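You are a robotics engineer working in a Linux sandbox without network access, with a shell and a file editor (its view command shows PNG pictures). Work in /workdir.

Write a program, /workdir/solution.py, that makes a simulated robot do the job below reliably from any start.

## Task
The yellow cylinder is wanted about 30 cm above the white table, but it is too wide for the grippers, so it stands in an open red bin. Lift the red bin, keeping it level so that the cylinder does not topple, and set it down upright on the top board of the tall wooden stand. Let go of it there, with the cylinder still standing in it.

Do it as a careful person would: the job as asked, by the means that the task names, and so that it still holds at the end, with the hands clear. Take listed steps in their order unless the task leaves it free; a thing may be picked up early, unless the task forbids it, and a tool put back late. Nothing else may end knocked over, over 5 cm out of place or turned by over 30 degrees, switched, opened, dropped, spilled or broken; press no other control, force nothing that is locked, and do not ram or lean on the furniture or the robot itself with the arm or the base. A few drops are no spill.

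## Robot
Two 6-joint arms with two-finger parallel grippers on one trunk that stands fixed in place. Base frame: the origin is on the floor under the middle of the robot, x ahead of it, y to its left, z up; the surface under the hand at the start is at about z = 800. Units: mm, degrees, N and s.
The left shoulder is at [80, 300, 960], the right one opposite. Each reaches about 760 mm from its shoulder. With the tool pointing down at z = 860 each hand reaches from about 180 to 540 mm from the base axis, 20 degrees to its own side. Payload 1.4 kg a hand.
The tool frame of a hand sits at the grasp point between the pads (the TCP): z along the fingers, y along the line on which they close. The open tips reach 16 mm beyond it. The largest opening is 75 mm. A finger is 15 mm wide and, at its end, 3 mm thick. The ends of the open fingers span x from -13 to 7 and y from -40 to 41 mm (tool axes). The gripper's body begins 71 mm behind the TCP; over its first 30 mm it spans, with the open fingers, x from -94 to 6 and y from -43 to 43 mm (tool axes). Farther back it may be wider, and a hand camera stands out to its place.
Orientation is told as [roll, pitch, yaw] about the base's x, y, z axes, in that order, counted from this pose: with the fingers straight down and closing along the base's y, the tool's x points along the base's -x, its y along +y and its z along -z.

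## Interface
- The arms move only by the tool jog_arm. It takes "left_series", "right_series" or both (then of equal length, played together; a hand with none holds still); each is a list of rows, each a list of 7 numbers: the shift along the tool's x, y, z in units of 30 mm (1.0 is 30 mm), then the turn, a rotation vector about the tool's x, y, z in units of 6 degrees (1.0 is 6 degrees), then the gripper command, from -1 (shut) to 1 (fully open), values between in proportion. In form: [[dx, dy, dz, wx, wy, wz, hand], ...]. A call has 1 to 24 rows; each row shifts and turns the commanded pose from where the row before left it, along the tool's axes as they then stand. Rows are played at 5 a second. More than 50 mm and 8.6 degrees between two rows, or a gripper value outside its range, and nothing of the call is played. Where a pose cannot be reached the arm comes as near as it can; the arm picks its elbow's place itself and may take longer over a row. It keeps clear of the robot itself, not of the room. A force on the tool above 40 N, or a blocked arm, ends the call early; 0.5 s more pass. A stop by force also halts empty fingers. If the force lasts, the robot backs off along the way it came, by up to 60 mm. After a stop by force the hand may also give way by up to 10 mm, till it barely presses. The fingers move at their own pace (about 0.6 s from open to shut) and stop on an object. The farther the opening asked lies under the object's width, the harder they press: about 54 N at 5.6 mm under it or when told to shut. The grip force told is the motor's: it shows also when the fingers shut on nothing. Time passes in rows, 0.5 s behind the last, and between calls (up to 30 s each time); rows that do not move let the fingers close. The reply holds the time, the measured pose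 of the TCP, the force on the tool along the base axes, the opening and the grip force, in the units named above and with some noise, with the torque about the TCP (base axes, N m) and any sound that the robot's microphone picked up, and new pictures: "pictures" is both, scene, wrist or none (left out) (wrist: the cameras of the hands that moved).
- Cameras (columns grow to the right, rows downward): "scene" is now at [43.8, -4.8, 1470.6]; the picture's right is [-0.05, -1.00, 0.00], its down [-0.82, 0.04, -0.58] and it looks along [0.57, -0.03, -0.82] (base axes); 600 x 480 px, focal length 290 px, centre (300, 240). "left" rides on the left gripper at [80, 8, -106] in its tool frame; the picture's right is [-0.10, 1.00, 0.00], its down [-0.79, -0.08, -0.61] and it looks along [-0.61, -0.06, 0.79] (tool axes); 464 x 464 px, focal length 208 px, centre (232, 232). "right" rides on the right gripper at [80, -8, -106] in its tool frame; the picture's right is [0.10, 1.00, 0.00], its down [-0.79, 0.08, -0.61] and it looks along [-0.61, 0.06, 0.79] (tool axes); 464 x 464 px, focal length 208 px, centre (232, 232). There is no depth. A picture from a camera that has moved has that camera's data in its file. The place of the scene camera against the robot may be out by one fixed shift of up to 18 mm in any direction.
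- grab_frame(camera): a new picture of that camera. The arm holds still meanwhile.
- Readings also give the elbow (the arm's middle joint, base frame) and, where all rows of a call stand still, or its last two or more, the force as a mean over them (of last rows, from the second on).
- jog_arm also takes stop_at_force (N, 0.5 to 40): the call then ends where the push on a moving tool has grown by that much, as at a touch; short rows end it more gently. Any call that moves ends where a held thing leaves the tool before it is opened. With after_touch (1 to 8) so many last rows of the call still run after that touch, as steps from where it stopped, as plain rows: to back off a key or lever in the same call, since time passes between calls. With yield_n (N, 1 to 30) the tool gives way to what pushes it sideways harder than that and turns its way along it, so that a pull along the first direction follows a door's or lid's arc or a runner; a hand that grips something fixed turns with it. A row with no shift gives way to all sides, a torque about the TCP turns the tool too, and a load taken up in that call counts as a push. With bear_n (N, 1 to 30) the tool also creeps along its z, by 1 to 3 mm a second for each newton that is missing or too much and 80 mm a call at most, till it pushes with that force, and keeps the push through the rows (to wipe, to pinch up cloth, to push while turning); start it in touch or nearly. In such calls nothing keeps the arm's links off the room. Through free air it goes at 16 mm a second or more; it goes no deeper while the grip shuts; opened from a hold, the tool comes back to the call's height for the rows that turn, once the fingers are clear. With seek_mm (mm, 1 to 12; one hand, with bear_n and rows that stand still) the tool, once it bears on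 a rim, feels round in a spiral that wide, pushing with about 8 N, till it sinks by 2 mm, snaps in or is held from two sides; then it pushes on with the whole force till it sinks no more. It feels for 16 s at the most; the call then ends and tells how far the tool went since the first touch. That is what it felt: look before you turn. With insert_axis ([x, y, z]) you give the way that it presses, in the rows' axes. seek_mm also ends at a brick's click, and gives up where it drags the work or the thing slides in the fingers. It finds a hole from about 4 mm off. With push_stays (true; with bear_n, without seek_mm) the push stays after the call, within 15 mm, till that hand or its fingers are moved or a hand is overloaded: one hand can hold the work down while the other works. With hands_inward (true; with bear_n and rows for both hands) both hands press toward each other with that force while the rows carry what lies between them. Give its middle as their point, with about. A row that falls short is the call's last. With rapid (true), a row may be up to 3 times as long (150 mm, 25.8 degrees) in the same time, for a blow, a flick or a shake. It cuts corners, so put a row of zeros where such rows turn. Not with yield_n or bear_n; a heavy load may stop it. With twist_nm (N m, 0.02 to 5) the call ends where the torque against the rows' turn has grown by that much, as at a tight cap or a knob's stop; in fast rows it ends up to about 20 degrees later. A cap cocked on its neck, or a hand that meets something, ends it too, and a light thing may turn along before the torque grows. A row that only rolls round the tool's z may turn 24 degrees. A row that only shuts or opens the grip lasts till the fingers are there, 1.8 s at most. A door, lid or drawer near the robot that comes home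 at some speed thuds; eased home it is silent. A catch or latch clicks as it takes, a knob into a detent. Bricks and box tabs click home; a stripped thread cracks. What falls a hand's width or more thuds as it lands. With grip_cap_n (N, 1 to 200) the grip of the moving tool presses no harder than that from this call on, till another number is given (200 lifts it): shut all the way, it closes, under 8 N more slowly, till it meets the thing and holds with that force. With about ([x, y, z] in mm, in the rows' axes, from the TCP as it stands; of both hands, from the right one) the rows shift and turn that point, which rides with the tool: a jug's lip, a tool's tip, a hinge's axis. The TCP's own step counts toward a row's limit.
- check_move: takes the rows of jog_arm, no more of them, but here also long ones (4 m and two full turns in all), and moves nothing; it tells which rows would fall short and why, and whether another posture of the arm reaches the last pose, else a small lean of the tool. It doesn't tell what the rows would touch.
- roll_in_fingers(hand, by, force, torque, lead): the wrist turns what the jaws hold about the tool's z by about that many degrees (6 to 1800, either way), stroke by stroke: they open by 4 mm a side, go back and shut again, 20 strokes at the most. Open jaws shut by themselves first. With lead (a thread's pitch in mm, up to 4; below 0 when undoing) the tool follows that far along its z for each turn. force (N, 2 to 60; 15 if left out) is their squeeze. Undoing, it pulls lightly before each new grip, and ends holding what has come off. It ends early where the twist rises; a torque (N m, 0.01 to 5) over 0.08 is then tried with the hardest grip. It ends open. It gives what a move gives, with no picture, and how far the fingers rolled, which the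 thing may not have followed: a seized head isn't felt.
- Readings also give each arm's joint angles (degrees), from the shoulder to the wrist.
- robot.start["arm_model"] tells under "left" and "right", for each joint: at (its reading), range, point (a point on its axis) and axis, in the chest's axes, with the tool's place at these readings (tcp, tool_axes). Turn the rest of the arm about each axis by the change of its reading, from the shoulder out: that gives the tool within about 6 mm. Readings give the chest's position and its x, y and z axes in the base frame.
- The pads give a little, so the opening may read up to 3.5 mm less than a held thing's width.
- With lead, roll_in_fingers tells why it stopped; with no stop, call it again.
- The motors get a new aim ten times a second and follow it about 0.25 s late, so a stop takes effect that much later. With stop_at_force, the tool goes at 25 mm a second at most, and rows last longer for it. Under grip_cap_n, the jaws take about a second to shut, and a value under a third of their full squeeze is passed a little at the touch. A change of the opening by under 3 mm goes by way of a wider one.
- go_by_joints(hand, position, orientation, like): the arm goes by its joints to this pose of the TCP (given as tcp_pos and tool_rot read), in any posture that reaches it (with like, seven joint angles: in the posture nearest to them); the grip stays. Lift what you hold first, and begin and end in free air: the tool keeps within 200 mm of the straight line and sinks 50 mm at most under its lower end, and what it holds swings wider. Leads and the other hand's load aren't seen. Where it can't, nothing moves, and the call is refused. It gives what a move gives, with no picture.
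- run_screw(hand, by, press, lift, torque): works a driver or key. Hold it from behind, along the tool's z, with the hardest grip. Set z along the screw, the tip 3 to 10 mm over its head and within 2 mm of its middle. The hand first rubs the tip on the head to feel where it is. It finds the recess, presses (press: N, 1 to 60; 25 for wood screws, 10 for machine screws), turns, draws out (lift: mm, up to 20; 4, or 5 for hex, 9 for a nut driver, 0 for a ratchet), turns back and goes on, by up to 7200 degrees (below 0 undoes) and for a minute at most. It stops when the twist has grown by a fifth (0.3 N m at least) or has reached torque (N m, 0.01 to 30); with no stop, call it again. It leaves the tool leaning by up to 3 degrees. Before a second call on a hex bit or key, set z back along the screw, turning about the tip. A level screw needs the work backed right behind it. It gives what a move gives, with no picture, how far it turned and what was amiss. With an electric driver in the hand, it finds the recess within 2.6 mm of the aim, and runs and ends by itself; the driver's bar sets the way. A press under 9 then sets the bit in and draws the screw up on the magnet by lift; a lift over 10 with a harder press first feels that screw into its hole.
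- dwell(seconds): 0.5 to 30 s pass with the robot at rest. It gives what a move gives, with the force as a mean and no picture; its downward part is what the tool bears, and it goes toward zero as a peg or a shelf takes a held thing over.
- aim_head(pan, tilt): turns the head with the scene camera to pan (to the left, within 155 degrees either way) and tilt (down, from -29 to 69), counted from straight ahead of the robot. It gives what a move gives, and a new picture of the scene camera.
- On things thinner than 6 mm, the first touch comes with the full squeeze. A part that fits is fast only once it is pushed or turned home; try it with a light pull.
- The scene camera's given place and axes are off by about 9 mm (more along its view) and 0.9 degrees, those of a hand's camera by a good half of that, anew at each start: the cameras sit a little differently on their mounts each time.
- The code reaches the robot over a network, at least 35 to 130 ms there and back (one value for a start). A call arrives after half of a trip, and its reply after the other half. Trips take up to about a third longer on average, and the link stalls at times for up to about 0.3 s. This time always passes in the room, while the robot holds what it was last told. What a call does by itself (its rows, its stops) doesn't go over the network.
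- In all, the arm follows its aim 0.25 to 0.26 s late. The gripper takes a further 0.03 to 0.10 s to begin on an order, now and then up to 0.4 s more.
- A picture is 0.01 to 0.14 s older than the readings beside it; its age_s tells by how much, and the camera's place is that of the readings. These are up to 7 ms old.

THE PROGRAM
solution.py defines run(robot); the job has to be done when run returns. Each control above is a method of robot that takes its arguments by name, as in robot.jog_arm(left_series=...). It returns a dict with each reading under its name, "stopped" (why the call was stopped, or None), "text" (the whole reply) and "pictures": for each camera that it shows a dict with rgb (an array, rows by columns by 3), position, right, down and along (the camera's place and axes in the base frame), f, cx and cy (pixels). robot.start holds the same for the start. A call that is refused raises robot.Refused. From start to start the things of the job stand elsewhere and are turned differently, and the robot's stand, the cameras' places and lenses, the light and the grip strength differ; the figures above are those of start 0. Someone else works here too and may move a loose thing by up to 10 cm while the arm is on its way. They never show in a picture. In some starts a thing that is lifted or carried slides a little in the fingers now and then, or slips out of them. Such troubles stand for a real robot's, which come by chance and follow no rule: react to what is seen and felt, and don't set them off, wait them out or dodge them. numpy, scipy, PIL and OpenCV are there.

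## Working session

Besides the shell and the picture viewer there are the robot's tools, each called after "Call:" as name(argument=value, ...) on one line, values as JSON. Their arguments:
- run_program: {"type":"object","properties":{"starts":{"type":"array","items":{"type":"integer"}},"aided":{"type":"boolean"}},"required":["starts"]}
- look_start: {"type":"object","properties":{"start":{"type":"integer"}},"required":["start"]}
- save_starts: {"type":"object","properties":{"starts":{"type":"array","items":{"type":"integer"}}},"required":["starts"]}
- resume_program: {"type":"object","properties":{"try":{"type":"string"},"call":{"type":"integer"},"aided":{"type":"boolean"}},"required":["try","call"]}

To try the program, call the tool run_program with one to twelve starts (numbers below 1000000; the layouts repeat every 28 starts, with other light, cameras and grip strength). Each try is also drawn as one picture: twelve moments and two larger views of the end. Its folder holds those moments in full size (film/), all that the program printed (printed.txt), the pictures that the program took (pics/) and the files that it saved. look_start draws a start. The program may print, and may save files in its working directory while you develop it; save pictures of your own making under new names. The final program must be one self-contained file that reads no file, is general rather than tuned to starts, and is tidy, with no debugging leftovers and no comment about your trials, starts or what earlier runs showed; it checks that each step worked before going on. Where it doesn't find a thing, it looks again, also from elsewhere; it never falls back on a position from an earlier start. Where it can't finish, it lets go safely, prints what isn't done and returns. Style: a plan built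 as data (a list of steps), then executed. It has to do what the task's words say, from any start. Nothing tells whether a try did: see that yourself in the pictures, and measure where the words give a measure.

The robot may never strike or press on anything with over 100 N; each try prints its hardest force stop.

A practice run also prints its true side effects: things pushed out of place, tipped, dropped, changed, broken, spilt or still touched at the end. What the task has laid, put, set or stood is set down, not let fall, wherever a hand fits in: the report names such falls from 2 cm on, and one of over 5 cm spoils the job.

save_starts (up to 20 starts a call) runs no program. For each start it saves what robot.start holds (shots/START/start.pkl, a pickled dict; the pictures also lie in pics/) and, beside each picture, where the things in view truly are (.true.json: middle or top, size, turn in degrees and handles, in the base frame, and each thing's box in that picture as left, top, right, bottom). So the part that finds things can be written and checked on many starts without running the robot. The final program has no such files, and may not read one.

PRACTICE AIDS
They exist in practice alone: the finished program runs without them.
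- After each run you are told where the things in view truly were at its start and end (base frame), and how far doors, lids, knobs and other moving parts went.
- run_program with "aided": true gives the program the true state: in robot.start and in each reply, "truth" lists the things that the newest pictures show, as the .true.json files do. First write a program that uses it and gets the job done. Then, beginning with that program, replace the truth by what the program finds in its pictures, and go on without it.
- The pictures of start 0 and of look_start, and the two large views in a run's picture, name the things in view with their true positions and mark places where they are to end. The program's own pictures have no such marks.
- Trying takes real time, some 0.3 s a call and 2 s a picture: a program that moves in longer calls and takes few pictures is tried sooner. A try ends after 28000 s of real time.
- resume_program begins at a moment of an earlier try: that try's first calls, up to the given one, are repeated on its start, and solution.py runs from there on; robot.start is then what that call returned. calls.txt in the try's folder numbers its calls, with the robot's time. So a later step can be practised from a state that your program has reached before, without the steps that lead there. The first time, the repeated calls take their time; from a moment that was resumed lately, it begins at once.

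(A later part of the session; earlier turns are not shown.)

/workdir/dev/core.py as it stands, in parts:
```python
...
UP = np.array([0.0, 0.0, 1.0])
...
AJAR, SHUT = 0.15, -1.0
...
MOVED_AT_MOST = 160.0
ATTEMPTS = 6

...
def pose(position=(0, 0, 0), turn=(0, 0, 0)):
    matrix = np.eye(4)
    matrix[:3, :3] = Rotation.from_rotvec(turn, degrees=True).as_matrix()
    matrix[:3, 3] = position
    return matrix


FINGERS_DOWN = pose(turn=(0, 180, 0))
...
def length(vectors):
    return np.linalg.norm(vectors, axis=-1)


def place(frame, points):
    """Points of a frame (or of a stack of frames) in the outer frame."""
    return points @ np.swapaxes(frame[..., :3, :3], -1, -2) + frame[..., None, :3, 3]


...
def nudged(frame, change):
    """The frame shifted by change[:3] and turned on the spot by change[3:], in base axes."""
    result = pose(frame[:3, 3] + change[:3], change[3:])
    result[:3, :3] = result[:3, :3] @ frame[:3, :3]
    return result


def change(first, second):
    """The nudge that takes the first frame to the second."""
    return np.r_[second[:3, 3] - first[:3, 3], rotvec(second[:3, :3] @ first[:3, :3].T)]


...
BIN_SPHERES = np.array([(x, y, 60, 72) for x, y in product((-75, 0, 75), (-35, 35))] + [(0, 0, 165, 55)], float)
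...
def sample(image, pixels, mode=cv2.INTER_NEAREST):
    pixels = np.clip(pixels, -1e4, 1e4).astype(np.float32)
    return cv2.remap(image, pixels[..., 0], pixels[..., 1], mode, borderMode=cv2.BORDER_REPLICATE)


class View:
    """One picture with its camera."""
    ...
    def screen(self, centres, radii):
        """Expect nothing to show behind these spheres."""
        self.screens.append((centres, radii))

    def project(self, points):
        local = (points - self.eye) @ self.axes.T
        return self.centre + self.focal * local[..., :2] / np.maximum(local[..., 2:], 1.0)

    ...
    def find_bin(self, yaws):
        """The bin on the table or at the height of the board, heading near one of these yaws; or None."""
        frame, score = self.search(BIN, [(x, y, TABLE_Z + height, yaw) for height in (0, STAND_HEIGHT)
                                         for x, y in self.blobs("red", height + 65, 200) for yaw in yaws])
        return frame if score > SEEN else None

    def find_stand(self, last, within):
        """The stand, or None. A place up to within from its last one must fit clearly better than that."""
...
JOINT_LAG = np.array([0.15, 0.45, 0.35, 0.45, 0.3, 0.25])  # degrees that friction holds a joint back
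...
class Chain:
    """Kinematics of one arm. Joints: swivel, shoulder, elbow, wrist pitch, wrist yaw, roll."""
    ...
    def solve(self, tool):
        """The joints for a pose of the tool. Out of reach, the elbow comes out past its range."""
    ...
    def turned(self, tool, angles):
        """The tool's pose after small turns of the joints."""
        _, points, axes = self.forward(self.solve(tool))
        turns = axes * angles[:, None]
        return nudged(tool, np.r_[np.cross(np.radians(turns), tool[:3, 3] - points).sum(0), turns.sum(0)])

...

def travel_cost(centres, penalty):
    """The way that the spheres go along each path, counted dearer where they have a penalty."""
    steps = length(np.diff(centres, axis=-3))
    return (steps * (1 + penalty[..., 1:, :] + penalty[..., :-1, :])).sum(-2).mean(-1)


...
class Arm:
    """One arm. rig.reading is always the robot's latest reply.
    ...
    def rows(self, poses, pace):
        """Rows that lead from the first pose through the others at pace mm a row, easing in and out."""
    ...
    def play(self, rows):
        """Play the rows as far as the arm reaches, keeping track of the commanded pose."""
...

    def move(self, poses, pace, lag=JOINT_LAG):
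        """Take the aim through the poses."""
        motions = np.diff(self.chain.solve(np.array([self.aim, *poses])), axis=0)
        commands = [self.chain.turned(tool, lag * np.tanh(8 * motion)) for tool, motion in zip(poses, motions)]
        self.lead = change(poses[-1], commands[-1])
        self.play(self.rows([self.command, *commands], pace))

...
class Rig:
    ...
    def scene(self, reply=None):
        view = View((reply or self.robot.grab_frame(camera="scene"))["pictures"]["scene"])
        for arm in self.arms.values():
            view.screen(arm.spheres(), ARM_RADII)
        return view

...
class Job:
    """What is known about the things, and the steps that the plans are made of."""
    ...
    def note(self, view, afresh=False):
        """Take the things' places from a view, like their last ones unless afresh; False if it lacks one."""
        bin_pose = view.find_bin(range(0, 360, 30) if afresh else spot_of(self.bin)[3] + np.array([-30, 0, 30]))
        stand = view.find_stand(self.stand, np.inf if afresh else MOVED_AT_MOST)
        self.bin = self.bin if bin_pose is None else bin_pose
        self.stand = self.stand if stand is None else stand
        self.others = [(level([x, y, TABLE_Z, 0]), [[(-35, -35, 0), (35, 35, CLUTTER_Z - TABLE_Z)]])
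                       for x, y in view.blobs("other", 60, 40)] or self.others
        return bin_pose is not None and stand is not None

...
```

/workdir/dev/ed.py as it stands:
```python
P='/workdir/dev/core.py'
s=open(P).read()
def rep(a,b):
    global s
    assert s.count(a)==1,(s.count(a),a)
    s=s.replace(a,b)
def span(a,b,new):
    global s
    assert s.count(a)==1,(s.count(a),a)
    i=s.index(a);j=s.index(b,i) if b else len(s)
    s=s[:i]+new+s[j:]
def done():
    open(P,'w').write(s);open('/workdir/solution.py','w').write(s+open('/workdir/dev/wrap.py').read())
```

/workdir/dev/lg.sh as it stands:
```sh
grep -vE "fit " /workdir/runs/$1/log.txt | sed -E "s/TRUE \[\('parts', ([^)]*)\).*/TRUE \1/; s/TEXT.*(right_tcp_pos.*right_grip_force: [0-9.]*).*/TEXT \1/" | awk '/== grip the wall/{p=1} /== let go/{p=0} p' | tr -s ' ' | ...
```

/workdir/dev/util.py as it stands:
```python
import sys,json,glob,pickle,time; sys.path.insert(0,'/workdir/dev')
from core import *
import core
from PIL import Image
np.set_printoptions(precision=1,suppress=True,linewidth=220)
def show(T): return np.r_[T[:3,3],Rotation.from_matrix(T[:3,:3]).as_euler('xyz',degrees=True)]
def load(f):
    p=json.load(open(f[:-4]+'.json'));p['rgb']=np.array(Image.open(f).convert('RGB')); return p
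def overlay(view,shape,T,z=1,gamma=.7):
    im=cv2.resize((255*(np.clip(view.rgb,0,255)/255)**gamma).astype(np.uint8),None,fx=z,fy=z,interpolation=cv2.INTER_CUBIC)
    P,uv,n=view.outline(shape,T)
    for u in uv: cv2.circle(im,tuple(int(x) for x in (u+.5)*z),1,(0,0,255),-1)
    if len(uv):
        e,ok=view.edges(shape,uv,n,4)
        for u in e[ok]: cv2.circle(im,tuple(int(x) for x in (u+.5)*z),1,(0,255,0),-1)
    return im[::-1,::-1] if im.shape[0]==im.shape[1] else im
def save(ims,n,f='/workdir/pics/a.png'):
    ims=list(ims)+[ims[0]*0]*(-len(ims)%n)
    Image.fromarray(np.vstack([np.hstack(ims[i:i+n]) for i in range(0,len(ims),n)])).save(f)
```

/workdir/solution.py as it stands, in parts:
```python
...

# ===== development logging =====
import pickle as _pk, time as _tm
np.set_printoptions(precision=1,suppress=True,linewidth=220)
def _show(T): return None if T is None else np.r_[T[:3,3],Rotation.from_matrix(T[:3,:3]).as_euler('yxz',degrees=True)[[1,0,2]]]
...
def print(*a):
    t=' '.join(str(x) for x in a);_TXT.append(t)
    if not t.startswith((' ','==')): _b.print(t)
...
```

```bash
cd /workdir; bash dev/lg.sh 025_start25 | grep -v "EXTRA" | cut -c1-170 | head -76; echo; bash dev/lg.sh 025_start11 | grep -v "EXTRA" | cut -c1-170 | head -26
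```

```text
== grip the wall t 24.1 cpu 6.4
 mv #14 t 27.2 right aim [476.4 -66.4 908.6 1.7 -73. -1. ] err [ 0.1 -0.1 -0. 0.6 -0.3 -0.4] F [-1.0, -0.6, 0.1] gap 2.9 54.5 q [ 41. 20. 129. -37. -39. 16.]
 hold True [-70.5 -72.9 93.1 0.6 -71. -2.5]
 LOAD bin [547.3 -4.7 795.1 -0.2 0.6 1.3] misread [ -2.1 -15. -25.6 -1.9 3. 0.3] TRUE [549.0, 1.0, 863.0], 1.0, 0, [800.0, 925.0]
== lift the bin and level it t 27.2 cpu 7.1
 mv #17 t 31.8 right aim [495.4 -51.9 987.7 10.4 -82.2 -1.2] err [-14. -12.1 -50.4 -8.4 8.1 0.7] F [0.3, 0.6, -7.5] gap 2.9 54.1 q [ 41. 15. 125. -40. -40. 17.]
 hold True [-71.3 -73.5 93.7 1.3 -70.9 -3.4]
 LOAD bin [555.3 -3.7 812.4 -1.8 0.3 1.7] misread [ -0.2 -16.2 -35.9 -2.2 3.6 -0.4] TRUE [553.0, 3.0, 885.0], 2.0, 2, [820.0, 951.0]
== carry the bin over the board t 31.8 cpu 7.7
 TEXT right_tcp_pos: [495.7, -61.5, 1041.1] | right_tool_rot: [60.0, -76.1, -59.4] | right_contact_force: [0.2, -0.1, 1.8] | right_torque: [0.0, 0.03, 0.02] | right_finge
Could not carry the bin over the board: the right arm stopped in row 7 (right hand): the held thing left the tool; the commanded pose is now the measured one.
== grip the wall t 67.6 cpu 15.9
 mv #38 t 70.5 right aim [469.5 -59.3 904.9 1.5 -72.9 0.8] err [ 2.1 -0.7 2.2 0.6 -0.4 -0.3] F [-0.1, -0.6, 2.5] gap 3.4 54.0 q [ 42. 20. 130. -38. -38. 16.]
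 hold True [-69.8 -73.2 91.1 0.6 -70.6 -2.7]
 LOAD bin [543.1 4. 789.7 -0.3 -0.1 3. ] misread [ 1.6 -15.3 -31.6 -1.9 2.6 -0.2] TRUE [541.0, 9.0, 863.0], 3.0, 0, [800.0, 925.0]
== lift the bin and level it t 70.5 cpu 16.5
 mv #41 t 75.0 right aim [490. -44.3 984.7 10.1 -81.4 0.6] err [-12.6 -12.9 -47.3 -8.3 7.8 0.8] F [0.3, -0.7, -8.5] gap 3.4 53.9 q [ 42. 15. 125. -39. -39. 17.]
 hold True [-71.1 -73.8 91.9 1.3 -70.8 -3.3]
 LOAD bin [545.3 5.9 816.7 -1.5 0.9 3.3] misread [ -2.5 -16. -32.8 -2.1 3.5 -0.5] TRUE [545.0, 12.0, 887.0], 3.0, 2, [821.0, 952.0]
== carry the bin over the board t 75.0 cpu 17.1
 TEXT right_tcp_pos: [493.5, -64.7, 1058.9] | right_tool_rot: [57.5, -77.0, -55.9] | right_contact_force: [0.3, 0.5, 1.5] | right_torque: [-0.05, 0.05, 0.03] | right_fing
Could not carry the bin over the board: the right arm stopped in row 9 (right hand): the held thing left the tool; the commanded pose is now the measured one.
== grip the wall t 110.2 cpu 25.4
 mv #60 t 113.0 right aim [472.7 -56.9 911.4 2.4 -73.3 6.3] err [ 2.5 -2.1 2. -0.2 -0.6 -0.3] F [-3.0, -1.4, 1.1] gap 3.2 53.5 q [ 40. 19. 131. -41. -31. 13.]
 hold True [-68.2 -73.1 97.5 0.7 -71.2 -2.4]
 LOAD bin [536.8 11.9 788.6 0. 0.5 8.5] misread [ 0.6 -14.2 -32.3 -1.8 3. 0.2] TRUE [535.0, 16.0, 863.0], 8.0, 0, [800.0, 925.0]
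== lift the bin and level it t 113.0 cpu 26.0
 TEXT right_tcp_pos: [493.6, -44.3, 992.1] | right_tool_rot: [55.5, -79.0, -48.7] | right_contact_force: [-0.7, -1.5, 1.1] | right_torque: [-0.01, 0.05, 0.01] | right_fin
Could not lift the bin and level it: the right arm stopped in row 15 (right hand): the held thing left the tool; the commanded pose is now the measured one.
== grip the wall t 148.0 cpu 32.2
 mv #81 t 150.9 right aim [477.1 -48.4 907.6 1.3 -73.5 6.9] err [ 4.8 -1.7 3. 0.6 -0.4 -0.4] F [0.3, 0.2, 1.7] gap 3.1 54.8 q [ 40. 21. 130. -41. -32. 12.]
 hold True [-69.1 -73.3 94. 0.6 -71.1 -2.7]
 LOAD bin [545.1 20.9 788.2 -0.3 0.1 9. ] misread [ 2.3 -14.9 -33.6 -1.9 2.8 -0.2] TRUE [542.0, 26.0, 863.0], 9.0, 0, [800.0, 925.0]
== lift the bin and level it t 150.9 cpu 32.9
 mv #84 t 155.4 right aim [497.7 -32.9 991.1 8.9 -83.3 7. ] err [-10.3 -13.7 -50.8 -8.3 7.7 0.4] F [0.3, 0.3, -8.2] gap 3.1 54.7 q [ 40. 16. 125. -42. -32. 13.]
 hold True [-70.1 -73.8 94.4 1.3 -71.2 -3.2]
 LOAD bin [549.2 22.7 813.2 -1.7 0.6 9.5] misread [ -0. -16.3 -37. -2.4 3.6 -0.4] TRUE [547.0, 29.0, 887.0], 9.0, 1, [822.0, 951.0]
== carry the bin over the board t 155.4 cpu 33.5
 mv #87 t 161.6 right aim [ 501.3 -61.6 1080.5 10.8 -84. 5.3] err [ -7.3 -9. -55. -8.5 8.7 0.9] F [-0.3, -0.1, -7.7] gap 3.1 54.1 q [ 37. 4. 117. -24. -30. 14.]
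 hold True [-70.3 -73.3 94.4 1.5 -71.2 -3.3]
 LOAD bin [554.9 1.8 904.7 -0.6 1.2 7.8] misread [ -3.2 -13.3 -32.6 -2.7 4.2 -0.4] TRUE [554.0, 7.0, 973.0], 8.0, 0, [910.0, 1036.0]
 mv #90 t 165.2 right aim [ 510.6 -116.7 1190.4 11.7 -85.3 0.8] err [ -3. -4.3 -56.3 -7.6 9.6 0.5] F [-0.6, 0.4, -7.4] gap 3.1 53.5 q [ 30. -2. 99. -2. -29. 14.]
 hold True [-70.8 -73.8 94.6 1.4 -71.4 -3.3]
 LOAD bin [ 582. -50.1 1014.1 -0.1 0.3 2.3] misread [ 1. -10.8 -34.3 -2.8 4.5 -0.6] TRUE [575.0, -45.0, 1085.0], 3.0, 1, [1019.0, 1151.0]
 mv #93 t 168.6 right aim [ 507.9 -170.9 1282.8 10.5 -86.2 0.7] err [ 1.4 -2.6 -55.8 -6. 10.1 0.5] F [-5.4, -2.0, -9.9] gap 3.1 53.8 q [ 22. -2. 78. 18. -21. 12.]
 hold True [-70.4 -73.2 94.7 1.5 -71.5 -2.9]
 LOAD bin [ 582.1 -98.4 1115.5 1. -0.3 2.3] misread [ -1.3 -5.9 -26.6 -2. 4.2 -0.3] TRUE [577.0, -96.0, 1180.0], 2.0, 2, [1112.0, 1248.0]
 mv #96 t 172.0 right aim [ 522.4 -259. 1313.2 7.3 -86.2 -1.6] err [ 4.4 -3.1 -51.5 -3.3 10.1 -0.2] F [0.6, 0.4, -3.6] gap 3.1 54.3 q [ 7. 1. 66. 26. -8. 8.]
 hold True [-70.6 -73.4 94.7 1.4 -71.6 -3.1]
 LOAD bin [ 605.6 -192. 1150. 1.2 -0.3 -0.7] misread [ 0.9 -6.5 -25.7 -0.8 4.3 -0.7] TRUE [598.0, -188.0, 1215.0], 0.0, 2, [1147.0, 1282.0]
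 mv #99 t 175.6 right aim [ 535.8 -367.5 1310. 3.3 -85.4 -3.7] err [ 3.4 -5. -50.1 -0.2 10.2 -0.6] F [-5.7, 1.6, -11.0] gap 3.1 54.3 q [-11. 5. 62. 28. 7. 3.]
 hold True [-70.8 -73.5 94.6 1.4 -71.3 -3.4]
 LOAD bin [ 624.5 -310.3 1146. 0.7 0.2 -2.8] misread [ 6. -10.4 -25.4 0.2 4.2 -1.2] TRUE [613.0, -300.0, 1213.0], -2.0, 2, [1147.0, 1279.0]
 TEXT right_tcp_pos: [531.1, -368.8, 1218.6] | right_tool_rot: [1.6, -70.8, -6.3] | right_contact_force: [-1.0, -0.9, -1.9] | right_torque: [-0.27, 0.08, 0.04] | right_fi
Could not carry the bin over the board: the right arm stopped in row 4 (right hand): the arm was blocked; the commanded pose is now the measured one.
== see how the bin hangs t 178.5 cpu 39.8
 hold True [-70.3 -73.5 94.5 1.5 -69.6 -3.2]
== carry the bin back t 178.5 cpu 40.4
 mv #105 t 184.6 right aim [ 520.2 -322.8 1260.8 2.1 -74.2 -2.4] err [ -0.5 -1.6 -26.3 -1. 4.6 -0.5] F [5.7, -0.6, 1.5] gap 3.1 54.3 q [-4. 3. 65. 37. 2. 2.]
 hold True [-70.5 -73.7 94.8 1.3 -69.7 -3.3]
 LOAD bin [ 592.9 -262.6 1112.5 -0.1 4.4 -1.2] misread [ 3.3 -11.3 -26.4 0.4 4.2 -1.4] TRUE [587.0, -253.0, 1180.0], -1.0, 4, [1109.0, 1251.0]
 mv #108 t 188.3 right aim [ 504.9 -207. 1292.8 4.8 -79.1 3.2] err [ 0.7 -0.2 -31.3 -4.1 5.3 0.3] F [-4.2, -2.1, -10.8] gap 3.1 54.4 q [ 15. 3. 62. 36. -11. 7.]
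 hold True [-70.2 -73.6 94.6 1.4 -69.8 -3. ]
 LOAD bin [ 575.9 -134.9 1144.5 -0.7 0.5 5.5] misread [ 2.5 -8.1 -26.4 -0.5 4.2 -0.8] TRUE [568.0, -130.0, 1211.0], 6.0, 1, [1147.0, 1274.0]
 mv #111 t 191.5 right aim [ 500.5 -159.1 1231.1 7. -79.5 3.5] err [ 2.2 0.1 -33.1 -5.6 4.9 0.4] F [5.1, 1.9, 1.4] gap 3.1 53.7 q [ 23. -3. 85. 19. -18. 11.]
 hold True [-70.1 -72.8 95. 1.4 -69.8 -3.1]
 LOAD bin [ 574.5 -86.6 1076.5 -0.4 -0. 6.3] misread [ 3.5 -8.8 -32.1 -0.9 4.3 -0.3] TRUE [565.0, -82.0, 1146.0], 6.0, 1, [1081.0, 1210.0]
 mv #114 t 195.6 right aim [ 485.5 -97. 1107.5 9.1 -78.6 3.4] err [ 6.3 -2. -30.8 -6.8 3.9 0.8] F [2.5, 0.5, 0.0] gap 3.1 54.1 q [ 34. -3. 113. -7. -28. 15.]
 hold True [-70.3 -73.7 97.3 1.5 -73.3 -3.2]
 LOAD bin [551.5 -28.3 952.5 -0.2 3.4 6.6] misread [ -2.7 -12.7 -29.5 -1.7 4.2 -0.3] TRUE [552.0, -24.0, 1020.0], 6.0, 2, [953.0, 1088.0]
 TEXT right_tcp_pos: [480.0, -58.3, 933.5] | right_tool_rot: [-4.7, -72.2, 9.9] | right_contact_force: [0.3, 0.8, -1.9] | right_torque: [-0.25, 0.13, 0.0] | right_finger_
Could not carry the bin back: the right arm stopped in row 11 (right hand): the arm was blocked; the commanded pose is now the measured one.
== see how the bin hangs t 199.8 cpu 45.8
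 hold True [-69.5 -73.6 96.4 1.2 -72.2 -2.7]
== carry the bin back t 199.8 cpu 46.5
 mv #120 t 206.4 right aim [476.5 -49.6 970.2 3.9 -77.3 5.3] err [ -6.3 -7. -22.4 -3.6 2.5 0.2] F [-2.7, -2.9, -4.3] gap 3.1 53.9 q [ 41. 12. 128. -35. -34. 13.]

== grip the wall t 25.7 cpu 6.3
 mv #15 t 28.2 right aim [470.1 155.7 917.2 6.6 -77.8 -1.3] err [ 1.3 0.6 3.7 0.8 -0.4 -0. ] F [-2.2, -2.6, 1.2] gap 3.3 52.9 q [ 60. 50. 79. -15. -58. 27.]
 hold True [-67.7 -71.7 101.7 0.9 -77. -2.3]
 LOAD bin [575.2 236.6 786.5 -1. 0.6 4.3] misread [ 34.9 -3.4 -43.2 -7.6 1.8 3.4] TRUE [547.0, 222.0, 863.0], 3.0, 0, [800.0, 926.0]
== lift the bin and level it t 28.2 cpu 7.0
 mv #18 t 32.6 right aim [ 480.8 168.2 1007.9 18.2 -85.2 -1.9] err [ -6.8 -9.2 -58.1 -11.4 5.8 1.6] F [2.6, 4.5, -7.5] gap 3.2 53.0 q [ 60. 46. 74. -21. -60. 26.]
 hold True [-68.8 -72.2 102.3 1.5 -77.2 -2.6]
 LOAD bin [573.6 232.8 818.4 -2.4 -0.5 4.2] misread [ 27.7 -8.1 -39.2 -7.5 1.8 3.2] TRUE [551.0, 224.0, 885.0], 3.0, 3, [818.0, 953.0]
 mv #21 t 35.2 right aim [ 469.6 165.5 1013.1 20.8 -82.9 -6.6] err [ -7.7 -7.7 -54.8 -10.6 5.5 2.2] F [1.7, 1.6, -7.1] gap 3.2 53.2 q [ 62. 45. 71. -10. -65. 35.]
 hold True [-68.7 -72. 102.2 1.5 -77.4 -2.7]
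 LOAD bin [572.6 235.9 822.4 0.6 0.1 0.1] misread [ 35.3 -3.7 -46.7 -7.5 1.7 3.1] TRUE [544.0, 220.0, 898.0], -1.0, 0, [834.0, 961.0]
== carry the bin over the board t 35.2 cpu 8.2
 mv #24 t 41.1 right aim [ 463.1 128. 1112.1 19.8 -85.6 0.6] err [ -3.8 -3.2 -56.4 -10.9 5.6 1.7] F [1.2, 3.2, -6.2] gap 3.3 53.6 q [ 59. 29. 78. -10. -57. 26.]
 hold True [-68.5 -72.4 103.8 1.8 -81.7 -3. ]
 LOAD bin [545.3 209.9 917.2 -0.5 3.7 6.3] misread [ 26.5 -4.2 -42.7 -7.8 1.4 2.5] TRUE [525.0, 198.0, 988.0], 5.0, 4, [917.0, 1058.0]
 TEXT right_tcp_pos: [461.2, 71.3, 1103.4] | right_tool_rot: [3.8, -78.2, 4.4] | right_contact_force: [-0.8, 0.6, -3.4] | right_torque: [-0.22, 0.11, 0.0] | right_finger_
Could not carry the bin over the board: the right arm stopped in row 10 (right hand): the arm was blocked; the commanded pose is now the measured one.
== see how the bin hangs t 44.9 cpu 11.4
 hold True [-67.7 -72.9 106.4 1.8 -85.3 -3.1]
== carry the bin back t 44.9 cpu 12.1
 mv #30 t 51.5 right aim [ 458.7 105.6 1031.6 11.6 -86.7 1.3] err [ 9.8 11.3 -5.1 -2.3 0.2 -0.1] F [-4.9, -11.2, -5.2] gap 3.2 52.8 q [ 59. 30. 97. -31. -57. 17.]
 hold True [-67.9 -73.1 105.4 1.7 -84.8 -3.1]
 LOAD bin [555.9 194.7 905.8 -0.1 0.2 6.4] misread [ 22.1 -13.1 -28.3 -7.8 1.6 2.4] TRUE [542.0, 189.0, 963.0], 5.0, 0, [900.0, 1026.0]
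 mv #33 t 54.6 right aim [461.5 149.5 971. 11.7 -85.1 -5.8] err [15.2 20.3 8.7 -1.5 -0.2 0.3] F [-3.8, -6.0, -2.8] gap 3.2 52.7 q [ 62. 46. 81. -25. -67. 23.]
 hold True [-67.1 -73.1 108.1 2. -88. -3.4]
 LOAD bin [570.1 245.2 846.6 0.4 3.7 0.4] misread [ 27.1 -10.6 -34.4 -7.8 1.8 2.5] TRUE [556.0, 235.0, 911.0], -1.0, 3, [841.0, 981.0]
```

```bash
cd /workdir; cat dev/core.py > solution.py; cat > dev/exp3.py <<'E'
np.set_printoptions(precision=1,suppress=True,linewidth=220)
def mk(p,e):
    T=np.eye(4);T[:3,3]=p;T[:3,:3]=Rotation.from_euler('yxz',[e[1],e[0],e[2]],degrees=True).as_matrix();return T@FINGERS_DOWN
def probe(robot,poses,n):
    class R: pass
    rig=R();rig.robot=robot;rig.reading=robot.start
    arm=Arm.__new__(Arm);arm.rig=rig;arm.side='right';c=arm.chain=Chain(np.array([60.,-300,960]));arm.fingers=SHUT
    def gbj(P):
        r=rig.reading=robot.go_by_joints(hand='right',position=P[:3,3].tolist(),orientation=Rotation.from_matrix((P@FINGERS_DOWN)[:3,:3]).as_euler('xyz',degrees=True).tolist())
        if r['stopped']: print('gbj',r['stopped'])
    rng=np.random.default_rng(1)
    for A in poses:
        print('pose',c.solve(A))
        for k in range(n):
            gbj(c.turned(A,np.array([0,2.5,2.5,3.5,0,0])));gbj(A)
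            Q=c.turned(A,np.array([0,1.6,1.4,1.6,0,0])*(rng.random(6)<.35)*rng.uniform(.5,1,6));gbj(Q)
            rig.reading=robot.dwell(seconds=.5);T=arm.tool;e=change(Q,T)
            r=rig.reading=robot.jog_arm(right_series=[[0,0,0,0,0,0,-1]]*2)
            print('%.1f %.1f'%(length(e[:3]),length(e[3:])),c.solve(T)-c.solve(Q),'STOP' if r['stopped'] else '')
            if r['stopped']: gbj(nudged(Q,.5*e))
E
cat dev/exp3.py >> solution.py; cat >> solution.py <<'E'
def run(robot): probe(robot,[mk([501.6,-126.,1195.8],[13.5,-87.7,-2.6]),mk([505,-165.,1290],[11.8,-88,-1.2])],20)
E
```

```text
(no output)
```

Call:
resume_program(try="018_start25", call=33)

```text
start 25: the program ran to its end; ended at 268 s after 217 calls; force stops 0; side effects: parts bin red is still touched; picture: runs/026_start25/film.png
truly, at the start (base frame, mm): parts bin middle [550.0, 2.0, 862.0], turned -90.0 degrees; top of the tall wooden stand top [620.0, -298.0, 1100.0], turned -90.0 degrees; green octagonal prism middle [600.0, 272.0, 870.0], turned -90.0 degrees; tall wooden stand middle [620.0, -298.0, 950.0], turned -90.0 degrees; yellow cylinder middle [550.0, 2.0, 900.0], turned -90.0 degrees; upper clamp knob middle [439.0, -645.0, 1109.0], turned to 0.0 degrees (shut 0.0, open 180.0)
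truly, at the end (base frame, mm): parts bin middle [549.0, -95.0, 1110.0], turned -89.0 degrees; top of the tall wooden stand top [620.0, -298.0, 1100.0], turned -90.0 degrees; yellow cylinder middle [631.0, -89.0, 1119.0], turned -89.0 degrees; tall wooden stand middle [620.0, -298.0, 950.0], turned -90.0 degrees
truly, parts that move: upper clamp knob turns from 0 (shut) to 180 (open) degrees: 0 at the start, 0 to 0 on the way, 0 at the end
pose [ 31.5  -4.3 102.3  -5.3 -33.5  15. ]
60.8 12.9 [ 0.   2.5  1.6  7.7  0.6 -1.8] 
59.6 12.9 [ 0.2  2.7  1.2  7.9  0.4 -1.8] 
62.8 12.8 [ 0.1  2.5  2.2  7.   0.5 -1.8] 
64.8 13.0 [ 0.1  2.5  2.4  6.9  0.5 -1.8] 
68.5 14.1 [ 0.1  2.6  2.2  8.2  0.3 -1.8] STOP
59.0 12.6 [ 0.1  1.2  2.6  7.6  0.5 -2. ] 
64.9 13.2 [ 0.2  2.4  2.4  7.2  0.3 -1.9] STOP
59.8 12.4 [ 0.1  1.8  2.4  7.2  0.4 -1.7] 
65.9 13.5 [ 0.1  2.7  2.1  7.5  0.5 -2. ] STOP
52.4 11.6 [ 0.   1.7  1.6  7.1  0.7 -1.9] 
70.0 14.3 [ 0.   2.5  2.5  8.2  0.7 -1.8] STOP
68.7 14.0 [-0.   2.7  2.3  7.9  0.7 -1.9] STOP
59.2 12.8 [ 0.1  2.5  1.4  7.7  0.6 -2. ] 
58.1 12.7 [ 0.1  2.6  1.1  7.7  0.5 -2. ] 
68.7 13.9 [ 0.   2.5  2.6  7.7  0.7 -1.9] STOP
57.3 12.5 [ 0.   2.5  1.3  7.5  0.6 -2.1] 
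59.9 12.8 [ 0.1  2.6  1.4  7.7  0.4 -1.9] 
64.3 12.9 [ 0.1  2.7  2.3  6.8  0.4 -1.9] 
59.5 12.7 [-0.1  1.7  2.2  7.7  0.7 -1.9] 
48.8 11.2 [ 0.1  1.3  1.4  7.4  0.4 -1.9] 
pose [ 24.6  -1.8  77.7  16.3 -25.3  12.7]
59.1 12.2 [-0.1  2.4  1.6  7.4  0.4 -1.7] STOP
59.2 12.5 [ 0.   2.4  1.4  7.6  0.1 -2. ] STOP
52.6 11.4 [ 0.   1.4  1.7  7.3  0.4 -2. ] 
57.7 11.8 [-0.   2.5  1.6  6.8  0.3 -1.9] 
57.0 11.7 [ 0.   2.7  1.3  6.9  0.3 -1.8] 
68.9 13.7 [-0.2  2.4  2.5  7.9  0.4 -1.8] STOP
61.6 12.7 [ 0.1  2.1  2.1  7.5  0.3 -2. ] STOP
54.2 11.5 [-0.   1.2  2.3  7.   0.3 -1.9] 
59.6 12.5 [-0.   1.8  2.1  7.7  0.3 -1.9] 
59.7 12.5 [ 0.1  2.6  1.3  7.7  0.1 -1.8] STOP
56.9 12.0 [ 0.   1.4  2.2  7.5  0.2 -1.9] 
66.4 13.4 [ 0.   2.7  2.   7.9  0.2 -1.8] STOP
64.8 13.0 [ 0.1  2.7  2.   7.4  0.1 -2. ] STOP
55.7 11.8 [-0.   2.4  1.3  7.1  0.2 -2. ] 
62.8 12.5 [-0.   2.5  2.2  6.7  0.3 -2.1] 
68.4 13.7 [-0.   2.6  2.4  7.7  0.4 -2. ] STOP
69.5 13.8 [-0.   2.6  2.5  7.8  0.3 -2. ] STOP
68.4 14.0 [ 0.   2.8  1.9  8.3  0.3 -2. ] STOP
57.5 12.0 [ 0.1  2.5  1.4  7.1  0.1 -2. ] 
65.8 13.3 [ 0.1  2.5  2.2  7.7  0.1 -1.9] STOP
```

```bash
cd /workdir/dev; python - <<'E'
t=open('../runs/021_start25/solution.py').read()
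open('core.py','w').write(t[:t.index('\n\n# ===== development logging')])
from ed import *
rep("LOADED_LAG = 1.5 *","LOADED_LAG = 1.8 *")
rep("ATTEMPTS = 6","ATTEMPTS = 10")
span('''    def move(self, poses''','''    def travel''','''    def still_rows(self, fingers):
        return [[0.0] * 6 + [float(value)] for value in fingers]

    def move(self, poses, pace, lag=JOINT_LAG, rest=None):
        """Lead the command through the poses, each joint ahead by its lag; settle at rest or the last pose."""
        motions = np.diff(self.chain.solve(np.array([self.aim, *poses])), axis=0)
        led = [self.chain.turned(tool, lag * np.tanh(8 * motion)) for tool, motion in zip(poses, motions)]
        settle = self.rows([led[-1], poses[-1] if rest is None else rest], 40) + self.still_rows([self.fingers] * 2)
        self.play(self.rows([self.aim, *led], pace) + settle)

    def set_fingers(self, command):
        ramp = np.r_[np.linspace(self.fingers, command, 7)[1:], [command] * 3]
        self.fingers = command
        self.play(self.still_rows(ramp))

''')
rep('''        stand = view.find_stand(self.stand, np.inf if afresh else MOVED_AT_MOST)
        self.bin = self.bin if bin_pose is None else bin_pose
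''','''        if bin_pose is not None:
            self.bin = bin_pose
            view.screen(place(self.bin, BIN_SPHERES[:, :3]), BIN_SPHERES[:, 3])
        stand = view.find_stand(self.stand, np.inf if afresh else MOVED_AT_MOST)
''')
done()
E
tail -5 core.py; cat > t23.py <<'E'
from util import *
class Fake:
    def __init__(s,i): s.start=pickle.load(open(f'/workdir/shots/{i}/start.pkl','rb'))
def cyl(self, bin_pose):
    feet = np.array(list(product(range(-70, 71, 10), range(-30, 31, 10), [0])), float)
    towards = (self.eye - bin_pose[:3, 3]) @ bin_pose[:3, :3] * [1, 1, 0]
    towards /= length(towards)
    flank = np.array([40 * (np.cos(a) * towards + np.sin(a) * np.cross(UP, towards)) + z * UP
                      for a in np.linspace(-1, 1, 5) for z in np.linspace(100, 168, 8)])
    yellow = sample(self.masks["yellow"], self.project(place(bin_pose, feet[:, None] + flank)))
    return yellow.mean(1).max()
if __name__=='__main__':
  out=[]
  for i in range(40):
    job=Job(Fake(i));v=job.rig.scene(job.rig.robot.start);ok=job.note(v,True)
    out.append('%d:%s%.2f'%(i,'' if ok else '!',cyl(v,job.bin) if job.bin is not None else -1))
  print(*out)
  for d in ['021_start25','017_start11','025_start25','025_start11','025_start30','025_start31','018_start24','017_start26','017_start14']:
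    F=sorted(glob.glob(f'../runs/{d}/pics/*_scene.png'));W={int(f.split('/')[-1][:3]) for f in glob.glob(f'../runs/{d}/pics/*t.png')}
    F=[f for f in F if int(f.split('/')[-1][:3])-1 not in W and int(f.split('/')[-1][:3])+1 not in W or f.endswith('001_scene.png')]
    out=[]
    for f in F[1:7]+F[7:][-3:]:
        v=View(load(f));b=v.find_bin((-30,0,30))
        out.append(f[-13:-10]+(':none' if b is None else ':%s%.2f'%('^' if b[2,3]>1000 else '',cyl(v,b))))
    print(d,*out)
E
python t23.py
```

```text
            return
    for _ in range(ATTEMPTS):
        if execute(job, retreat_plan(job)):
            break
    print("Not done: the bin is not known to stand on the top board with the cylinder upright in it.")
0:0.95 1:0.85 2:1.00 3:0.95 4:1.00 5:1.00 6:1.00 7:1.00 8:0.97 9:0.90 10:0.95 11:0.95 12:0.90 13:0.97 14:1.00 15:0.97 16:1.00 17:1.00 18:0.95 19:1.00 20:0.88 21:1.00 22:0.97 23:1.00 24:1.00 25:1.00 26:0.82 27:1.00 28:1.00 29:1.00 30:0.97 31:0.85 32:1.00 33:1.00 34:1.00 35:1.00 36:0.97 37:0.90 38:0.93 39:1.00
021_start25 001:1.00 032:0.88 035:0.88 036:0.85 080:0.80 085:0.80 229:^0.72 230:^0.72 231:^0.72
017_start11 001:1.00 035:none 039:1.00 040:1.00 072:none 075:0.90 236:0.80 237:0.78 291:none
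025_start25 001:1.00 027:1.00 030:1.00 031:1.00 056:0.97 059:0.93 193:^1.00 194:^1.00 195:^1.00
025_start11 001:1.00 065:0.97 069:1.00 070:1.00 118:^1.00 120:^1.00 121:^1.00 122:^1.00
025_start30 001:1.00 055:^0.97 058:^0.97 059:^1.00 060:^0.97 061:^0.97
025_start31 001:0.88 047:^1.00 050:^0.97 051:^0.97 052:^0.97
018_start24 001:1.00 054:^1.00 056:^1.00 057:^1.00 058:^1.00
017_start26 001:0.88 051:^0.97 054:^0.97 055:none 056:none
017_start14 001:1.00 056:^0.97 059:^0.97 060:^1.00 061:^1.00
```

Call:
run_program(starts=[25,11,32,33,34,35,36,37], aided=true)

```text
start 25: the program ran to its end; ended at 703 s after 353 calls; force stops 0; side effects: none; picture: runs/027_start25/film.png
truly, at the start (base frame, mm): parts bin middle [550.0, 2.0, 862.0], turned -90.0 degrees; top of the tall wooden stand top [620.0, -298.0, 1100.0], turned -90.0 degrees; green octagonal prism middle [600.0, 272.0, 870.0], turned -90.0 degrees; tall wooden stand middle [620.0, -298.0, 950.0], turned -90.0 degrees; yellow cylinder middle [550.0, 2.0, 900.0], turned -90.0 degrees; upper clamp knob middle [439.0, -645.0, 1109.0], turned to 0.0 degrees (shut 0.0, open 180.0)
truly, at the end (base frame, mm): parts bin middle [586.0, 7.0, 862.0], turned -78.0 degrees; top of the tall wooden stand top [620.0, -298.0, 1100.0], turned -90.0 degrees; upper clamp knob middle [439.0, -645.0, 1109.0], turned to 0.0 degrees (shut 0.0, open 180.0); tall wooden stand middle [620.0, -298.0, 950.0], turned -90.0 degrees
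truly, parts that move: upper clamp knob turns from 0 (shut) to 180 (open) degrees: 0 at the start, 0 to 0 on the way, 0 at the end; camera swivel turns from -75 (shut) to 30 (open) degrees: -0 at the start, -0 to -0 on the way, -0 at the end; depth camera turns from 0 (shut) to 35 (open) degrees: 20 at the start, 20 to 20 on the way, 20 at the end
t arm stopped in row 15 (right hand): the arm was blocked; the commanded pose is now the measured one.
GRIP right [-73. -71.] -5.0 1.3
Could not carry the bin over the board: the bin has slid down to the fingertips.
GRIP right [-73. -71.] -5.0 1.3
Could not carry the bin over the board: the right arm stopped in row 18 (right hand): the arm was blocked; the commanded pose is now the measured one.
GRIP right [-73. -71.] -5.0 1.3
Could not carry the bin over the board: the right arm stopped in row 16 (right hand): the arm was blocked; the commanded pose is now the measured one.
GRIP right [-73. -71.] -5.0 1.3
Could not lift the bin and level it: the right arm stopped in row 15 (right hand): the arm was blocked; the commanded pose is now the measured one.
GRIP right [-73. -71.] -5.0 1.4
Could not carry the bin over the board: the right arm stopped in row 13 (right hand): the held thing left the tool; the commanded pose is now the measured one.
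GRIP right [-73. -71.] -15.0 1.7
Could not carry the bin over the board: the right arm stopped in row 15 (right hand): the arm was blocked; the commanded pose is now the measured one.
Could not carry the bin back: the right arm stopped in row 15 (right hand): the arm was blocked; the commanded pose is now the measured one.
Could not carry the bin back: the right arm stopped in row 15 (right hand): the arm was blocked; the commanded pose is now the measured one.
Could not carry the bin back: the right arm stopped in row 12 (right hand): the arm was blocked; the commanded pose is now the measured one.
Could not carry the bin back: the right arm stopped in row 13 (right hand): the arm was blocked; the commanded pose is now the measured one.
Not done: the bin is not known to stand on the top board with the cylinder upright in it.
tilts [1, 3, 0, 0, 0, 1, 0, 1, 0, 1, 5, 4, 0, 0, 0, 4, 2, 1, 5, 1, 0, 2, 3, 0, 1, 0, 3, 1, 3, 13, 0, 2, 1, 1, 1, 3, 4, 5, 0, 2, 1, 5, 4, 0, 1, 3, 1, 0, 4, 1, 4, 2, 3, 2, 3, 5, 6, 1, 1] pitch [71, 71, 71, 71, 71, 71, 71, 71, 71, 71, 77, 77, 77, 77, 77, 81, 82, 71, 75, 75, 75, 76, 80, 80, 81, 81, 84, 71, 71, 85, 85, 85, 85, 85, 72, 72, 75, 74, 74, 75, 71, 77, 77, 76, 71, 71, 71, 72, 75, 75, 78, 77, 81, 87, 88, 85, 85, 87, 87] gz [94, 94, 94, 94, 94, 94, 94, 94, 94, 96, 112, 112, 112, 112, 112, 116, 116, 94, 97, 97, 97, 98, 100, 101, 101, 101, 104, 92, 92, 106, 106, 106, 106, 106, 96, 97, 119, 120, 120, 121, 91, 107, 107, 107, 93, 93, 93, 93, 95, 95, 97, 97, 99, 104, 106, 104, 104, 107, 106] grip 54.0

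start 11: the program ran to its end; ended at 264 s after 144 calls; force stops 0; side effects: none; picture: runs/027_start11/film.png
truly, at the start (base frame, mm): parts bin middle [550.0, 216.0, 862.0], turned -90.0 degrees; top of the tall wooden stand top [620.0, -84.0, 1100.0], turned -90.0 degrees; yellow cylinder middle [550.0, 216.0, 900.0], turned -90.0 degrees; green octagonal prism middle [600.0, 486.0, 870.0], turned -90.0 degrees; tall wooden stand middle [620.0, -84.0, 950.0], turned -90.0 degrees
truly, at the end (base frame, mm): parts bin middle [605.0, 280.0, 862.0], turned -94.0 degrees; top of the tall wooden stand top [620.0, -84.0, 1100.0], turned -90.0 degrees; upper clamp knob middle [439.0, -645.0, 1109.0], turned to 0.0 degrees (shut 0.0, open 180.0)
truly, parts that move: upper clamp knob turns from 0 (shut) to 180 (open) degrees: 0 at the start, 0 to 0 on the way, 0 at the end
GRIP right [-73. -77.] 5.0 3.4
Could not carry the bin over the board: the right arm stopped in row 16 (right hand): the arm was blocked; the commanded pose is now the measured one.
GRIP right [-73. -83.] 0.0 7.4
Could not carry the bin over the board: the right arm stopped in row 16 (right hand): the arm was blocked; the commanded pose is now the measured one.
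Could not choose a hand and a grip: no hand reaches both the bin and the stand.
Could not choose a hand and a grip: no hand reaches both the bin and the stand.
Could not choose a hand and a grip: no hand reaches both the bin and the stand.
Could not choose a hand and a grip: no hand reaches both the bin and the stand.
Could not choose a hand and a grip: no hand reaches both the bin and the stand.
Could not choose a hand and a grip: no hand reaches both the bin and the stand.
Could not choose a hand and a grip: no hand reaches both the bin and the stand.
Could not choose a hand and a grip: no hand reaches both the bin and the stand.
Not done: the bin is not known to stand on the top board with the cylinder upright in it.
tilts [1, 5, 5, 1, 0, 1, 0, 2, 3, 0, 0, 1, 1, 1, 1, 3, 0, 1, 1, 1] pitch [77, 82, 87, 87, 87, 87, 87, 89, 88, 88, 88, 88, 88, 88, 84, 84, 84, 86, 86, 86] gz [104, 106, 106, 107, 107, 107, 107, 107, 107, 107, 107, 107, 107, 108, 109, 109, 109, 110, 110, 110] grip 52.9

start 32: the program ran to its end; ended at 94 s after 49 calls; force stops 0; side effects: none; picture: runs/027_start32/film.png
truly, at the start (base frame, mm): parts bin middle [549.0, 80.0, 862.0], turned -90.0 degrees; top of the tall wooden stand top [619.0, -220.0, 1100.0], turned -90.0 degrees; green octagonal prism middle [599.0, 350.0, 870.0], turned -90.0 degrees; tall wooden stand middle [619.0, -220.0, 950.0], turned -90.0 degrees; yellow cylinder middle [549.0, 80.0, 900.0], turned -90.0 degrees
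truly, at the end (base frame, mm): parts bin middle [608.0, -212.0, 1162.0], turned -93.0 degrees; upper clamp knob middle [389.0, -745.0, 1109.0], turned to 0.0 degrees (shut 0.0, open 180.0); tall wooden stand middle [619.0, -220.0, 950.0], turned -90.0 degrees
truly, parts that move: upper clamp knob turns from 0 (shut) to 180 (open) degrees: 0 at the start, 0 to 0 on the way, 0 at the end
GRIP right [-73. -71.] -5.0 1.6
Done: the bin stands on the top board with the cylinder upright in it.
tilts [1, 3, 1, 0, 0, 1, 1, 1, 0, 0] pitch [71, 72, 71, 71, 71, 71, 72, 71, 71, 71] gz [94, 94, 94, 94, 94, 94, 94, 94, 94, 94] grip 53.4

start 33: the program ran to its end; ended at 92 s after 49 calls; force stops 0; side effects: none; picture: runs/027_start33/film.png
truly, at the start (base frame, mm): parts bin middle [450.0, -98.0, 862.0], turned -90.0 degrees; top of the tall wooden stand top [520.0, -398.0, 1100.0], turned -90.0 degrees; green octagonal prism middle [500.0, 172.0, 870.0], turned -90.0 degrees; tall wooden stand middle [520.0, -398.0, 950.0], turned -90.0 degrees; yellow cylinder middle [450.0, -98.0, 900.0], turned -90.0 degrees
truly, at the end (base frame, mm): parts bin middle [515.0, -393.0, 1162.0], turned -99.0 degrees; tall wooden stand middle [520.0, -398.0, 950.0], turned -90.0 degrees; yellow cylinder middle [516.0, -393.0, 1200.0], turned -100.0 degrees; upper clamp knob middle [339.0, -745.0, 1109.0], turned to 0.0 degrees (shut 0.0, open 180.0)
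truly, parts that move: camera swivel turns from -75 (shut) to 30 (open) degrees: -0 at the start, -0 to -0 on the way, -0 at the end; depth camera turns from 0 (shut) to 35 (open) degrees: 20 at the start, 20 to 20 on the way, 20 at the end; capture button slides from 0 (shut) to 3 (open) mm: -0 at the start, -0 to -0 on the way, -0 at the end; camera power switch slides from 0 (shut) to 10 (open) mm: 10 at the start, 10 to 10 on the way, 10 at the end; upper clamp knob turns from 0 (shut) to 180 (open) degrees: 0 at the start, 0 to 0 on the way, 0 at the end
GRIP right [-73. -65.] -10.0 0.8
Done: the bin stands on the top board with the cylinder upright in it.
tilts [1, 3, 0, 1, 1, 0, 1, 0, 1, 0] pitch [66, 66, 65, 66, 66, 66, 66, 66, 66, 66] gz [92, 93, 92, 92, 92, 92, 92, 93, 92, 92] grip 54.9

start 34: the program ran to its end; ended at 217 s after 115 calls; force stops 0; side effects: none; picture: runs/027_start34/film.png
truly, at the start (base frame, mm): parts bin middle [500.0, 57.0, 862.0], turned -90.0 degrees; top of the tall wooden stand top [570.0, -243.0, 1100.0], turned -90.0 degrees; green octagonal prism middle [550.0, 327.0, 870.0], turned -90.0 degrees; yellow cylinder middle [500.0, 57.0, 900.0], turned -90.0 degrees; tall wooden stand middle [570.0, -243.0, 950.0], turned -90.0 degrees; upper clamp knob middle [389.0, -645.0, 1109.0], turned to 0.0 degrees (shut 0.0, open 180.0)
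truly, at the end (base frame, mm): parts bin middle [565.0, -241.0, 1162.0], turned -94.0 degrees; top of the tall wooden stand top [570.0, -243.0, 1100.0], turned -90.0 degrees; upper clamp knob middle [389.0, -645.0, 1109.0], turned to 0.0 degrees (shut 0.0, open 180.0); tall wooden stand middle [570.0, -243.0, 950.0], turned -90.0 degrees; green octagonal prism middle [550.0, 327.0, 870.0], turned -90.0 degrees; yellow cylinder middle [576.0, -230.0, 1200.0], turned -84.0 degrees
truly, parts that move: upper clamp knob turns from 0 (shut) to 180 (open) degrees: 0 at the start, 0 to 0 on the way, 0 at the end
GRIP right [-73. -68.] -5.0 0.9
Could not carry the bin over the board: the bin has slid down to the fingertips.
Could not carry the bin back: the right arm stopped in row 4 (right hand): the held thing left the tool; the commanded pose is now the measured one.
GRIP right [-73. -68.] -5.0 0.9
Could not lift the bin and level it: the right arm stopped in row 12 (right hand): the held thing left the tool; the commanded pose is now the measured one.
GRIP right [-73. -68.] -5.0 0.9
Done: the bin stands on the top board with the cylinder upright in it.
tilts [0, 6, 1, 1, 2, 1, 1, 3, 0, 3, 4, 0, 1, 3, 3, 2, 1, 0] pitch [68, 68, 70, 68, 68, 68, 68, 68, 67, 67, 72, 72, 72, 75, 76, 77, 77, 77] gz [94, 94, 133, 151, 163, 163, 94, 94, 93, 94, 95, 96, 96, 95, 97, 97, 98, 97] grip 52.0

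start 35: the program ran to its end; ended at 99 s after 53 calls; force stops 0; side effects: none; picture: runs/027_start35/film.png
truly, at the start (base frame, mm): parts bin middle [489.0, 180.0, 862.0], turned -90.0 degrees; top of the tall wooden stand top [559.0, -120.0, 1100.0], turned -90.0 degrees; yellow cylinder middle [489.0, 180.0, 900.0], turned -90.0 degrees; tall wooden stand middle [559.0, -120.0, 950.0], turned -90.0 degrees; green octagonal prism middle [539.0, 450.0, 870.0], turned -90.0 degrees
truly, at the end (base frame, mm): parts bin middle [552.0, -118.0, 1162.0], turned -88.0 degrees; upper clamp knob middle [439.0, -645.0, 1109.0], turned to 0.0 degrees (shut 0.0, open 180.0); green octagonal prism middle [539.0, 450.0, 870.0], turned -90.0 degrees; tall wooden stand middle [559.0, -120.0, 950.0], turned -90.0 degrees
truly, parts that move: upper clamp knob turns from 0 (shut) to 180 (open) degrees: 0 at the start, 0 to 0 on the way, 0 at the end
GRIP right [-73. -71.] 0.0 1.2
Done: the bin stands on the top board with the cylinder upright in it.
tilts [0, 2, 0, 0, 0, 1, 1, 1, 0, 1] pitch [71, 71, 71, 71, 72, 72, 72, 72, 72, 72] gz [94, 94, 94, 94, 94, 94, 95, 94, 94, 94] grip 56.5

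start 36: the program ran to its end; ended at 240 s after 127 calls; force stops 0; side effects: none; picture: runs/027_start36/film.png
truly, at the start (base frame, mm): parts bin middle [450.0, 228.0, 862.0], turned -90.0 degrees; top of the tall wooden stand top [520.0, -72.0, 1100.0], turned -90.0 degrees; yellow cylinder middle [450.0, 228.0, 900.0], turned -90.0 degrees; tall wooden stand middle [520.0, -72.0, 950.0], turned -90.0 degrees; green octagonal prism middle [500.0, 498.0, 870.0], turned -90.0 degrees
truly, at the end (base frame, mm): parts bin middle [515.0, -69.0, 1162.0], turned -86.0 degrees; top of the tall wooden stand top [520.0, -72.0, 1100.0], turned -90.0 degrees; green octagonal prism middle [500.0, 498.0, 870.0], turned -90.0 degrees; upper clamp knob middle [339.0, -745.0, 1109.0], turned to 0.0 degrees (shut 0.0, open 180.0); tall wooden stand middle [520.0, -72.0, 950.0], turned -90.0 degrees
truly, parts that move: upper clamp knob turns from 0 (shut) to 180 (open) degrees: 0 at the start, 0 to 0 on the way, 0 at the end
GRIP right [-73. -68.] 0.0 0.8
Could not carry the bin over the board: the bin has slid down to the fingertips.
GRIP right [-73. -68.] 5.0 0.8
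Could not lift the bin and level it: the right arm stopped in row 12 (right hand): the held thing left the tool; the commanded pose is now the measured one.
GRIP right [-73. -68.] 5.0 0.8
Done: the bin stands on the top board with the cylinder upright in it.
tilts [0, 3, 2, 1, 1, 0, 1, 1, 4, 0, 2, 1, 0, 2, 0, 2, 0, 0, 0, 1] pitch [68, 72, 72, 72, 72, 71, 72, 68, 70, 68, 68, 68, 68, 70, 70, 72, 72, 71, 71, 72] gz [94, 112, 112, 112, 110, 110, 112, 92, 93, 94, 95, 95, 95, 95, 95, 97, 99, 98, 98, 99] grip 55.2

start 37: the program ran to its end; ended at 102 s after 53 calls; force stops 0; side effects: none; picture: runs/027_start37/film.png
truly, at the start (base frame, mm): parts bin middle [500.0, 235.0, 862.0], turned -90.0 degrees; top of the tall wooden stand top [570.0, -65.0, 1100.0], turned -90.0 degrees; yellow cylinder middle [500.0, 235.0, 900.0], turned -90.0 degrees; tall wooden stand middle [570.0, -65.0, 950.0], turned -90.0 degrees; green octagonal prism middle [550.0, 505.0, 870.0], turned -90.0 degrees
truly, at the end (base frame, mm): parts bin middle [565.0, -63.0, 1162.0], turned -84.0 degrees; upper clamp knob middle [389.0, -695.0, 1109.0], turned to 0.0 degrees (shut 0.0, open 180.0); green octagonal prism middle [550.0, 505.0, 870.0], turned -90.0 degrees
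truly, parts that move: upper clamp knob turns from 0 (shut) to 180 (open) degrees: 0 at the start, 0 to 0 on the way, 0 at the end
GRIP right [-73. -71.] 5.0 1.3
Done: the bin stands on the top board with the cylinder upright in it.
tilts [1, 3, 1, 1, 1, 1, 0, 1, 0, 0] pitch [72, 72, 72, 72, 72, 72, 72, 72, 72, 72] gz [92, 93, 93, 92, 92, 92, 92, 92, 92, 92] grip 50.8
```

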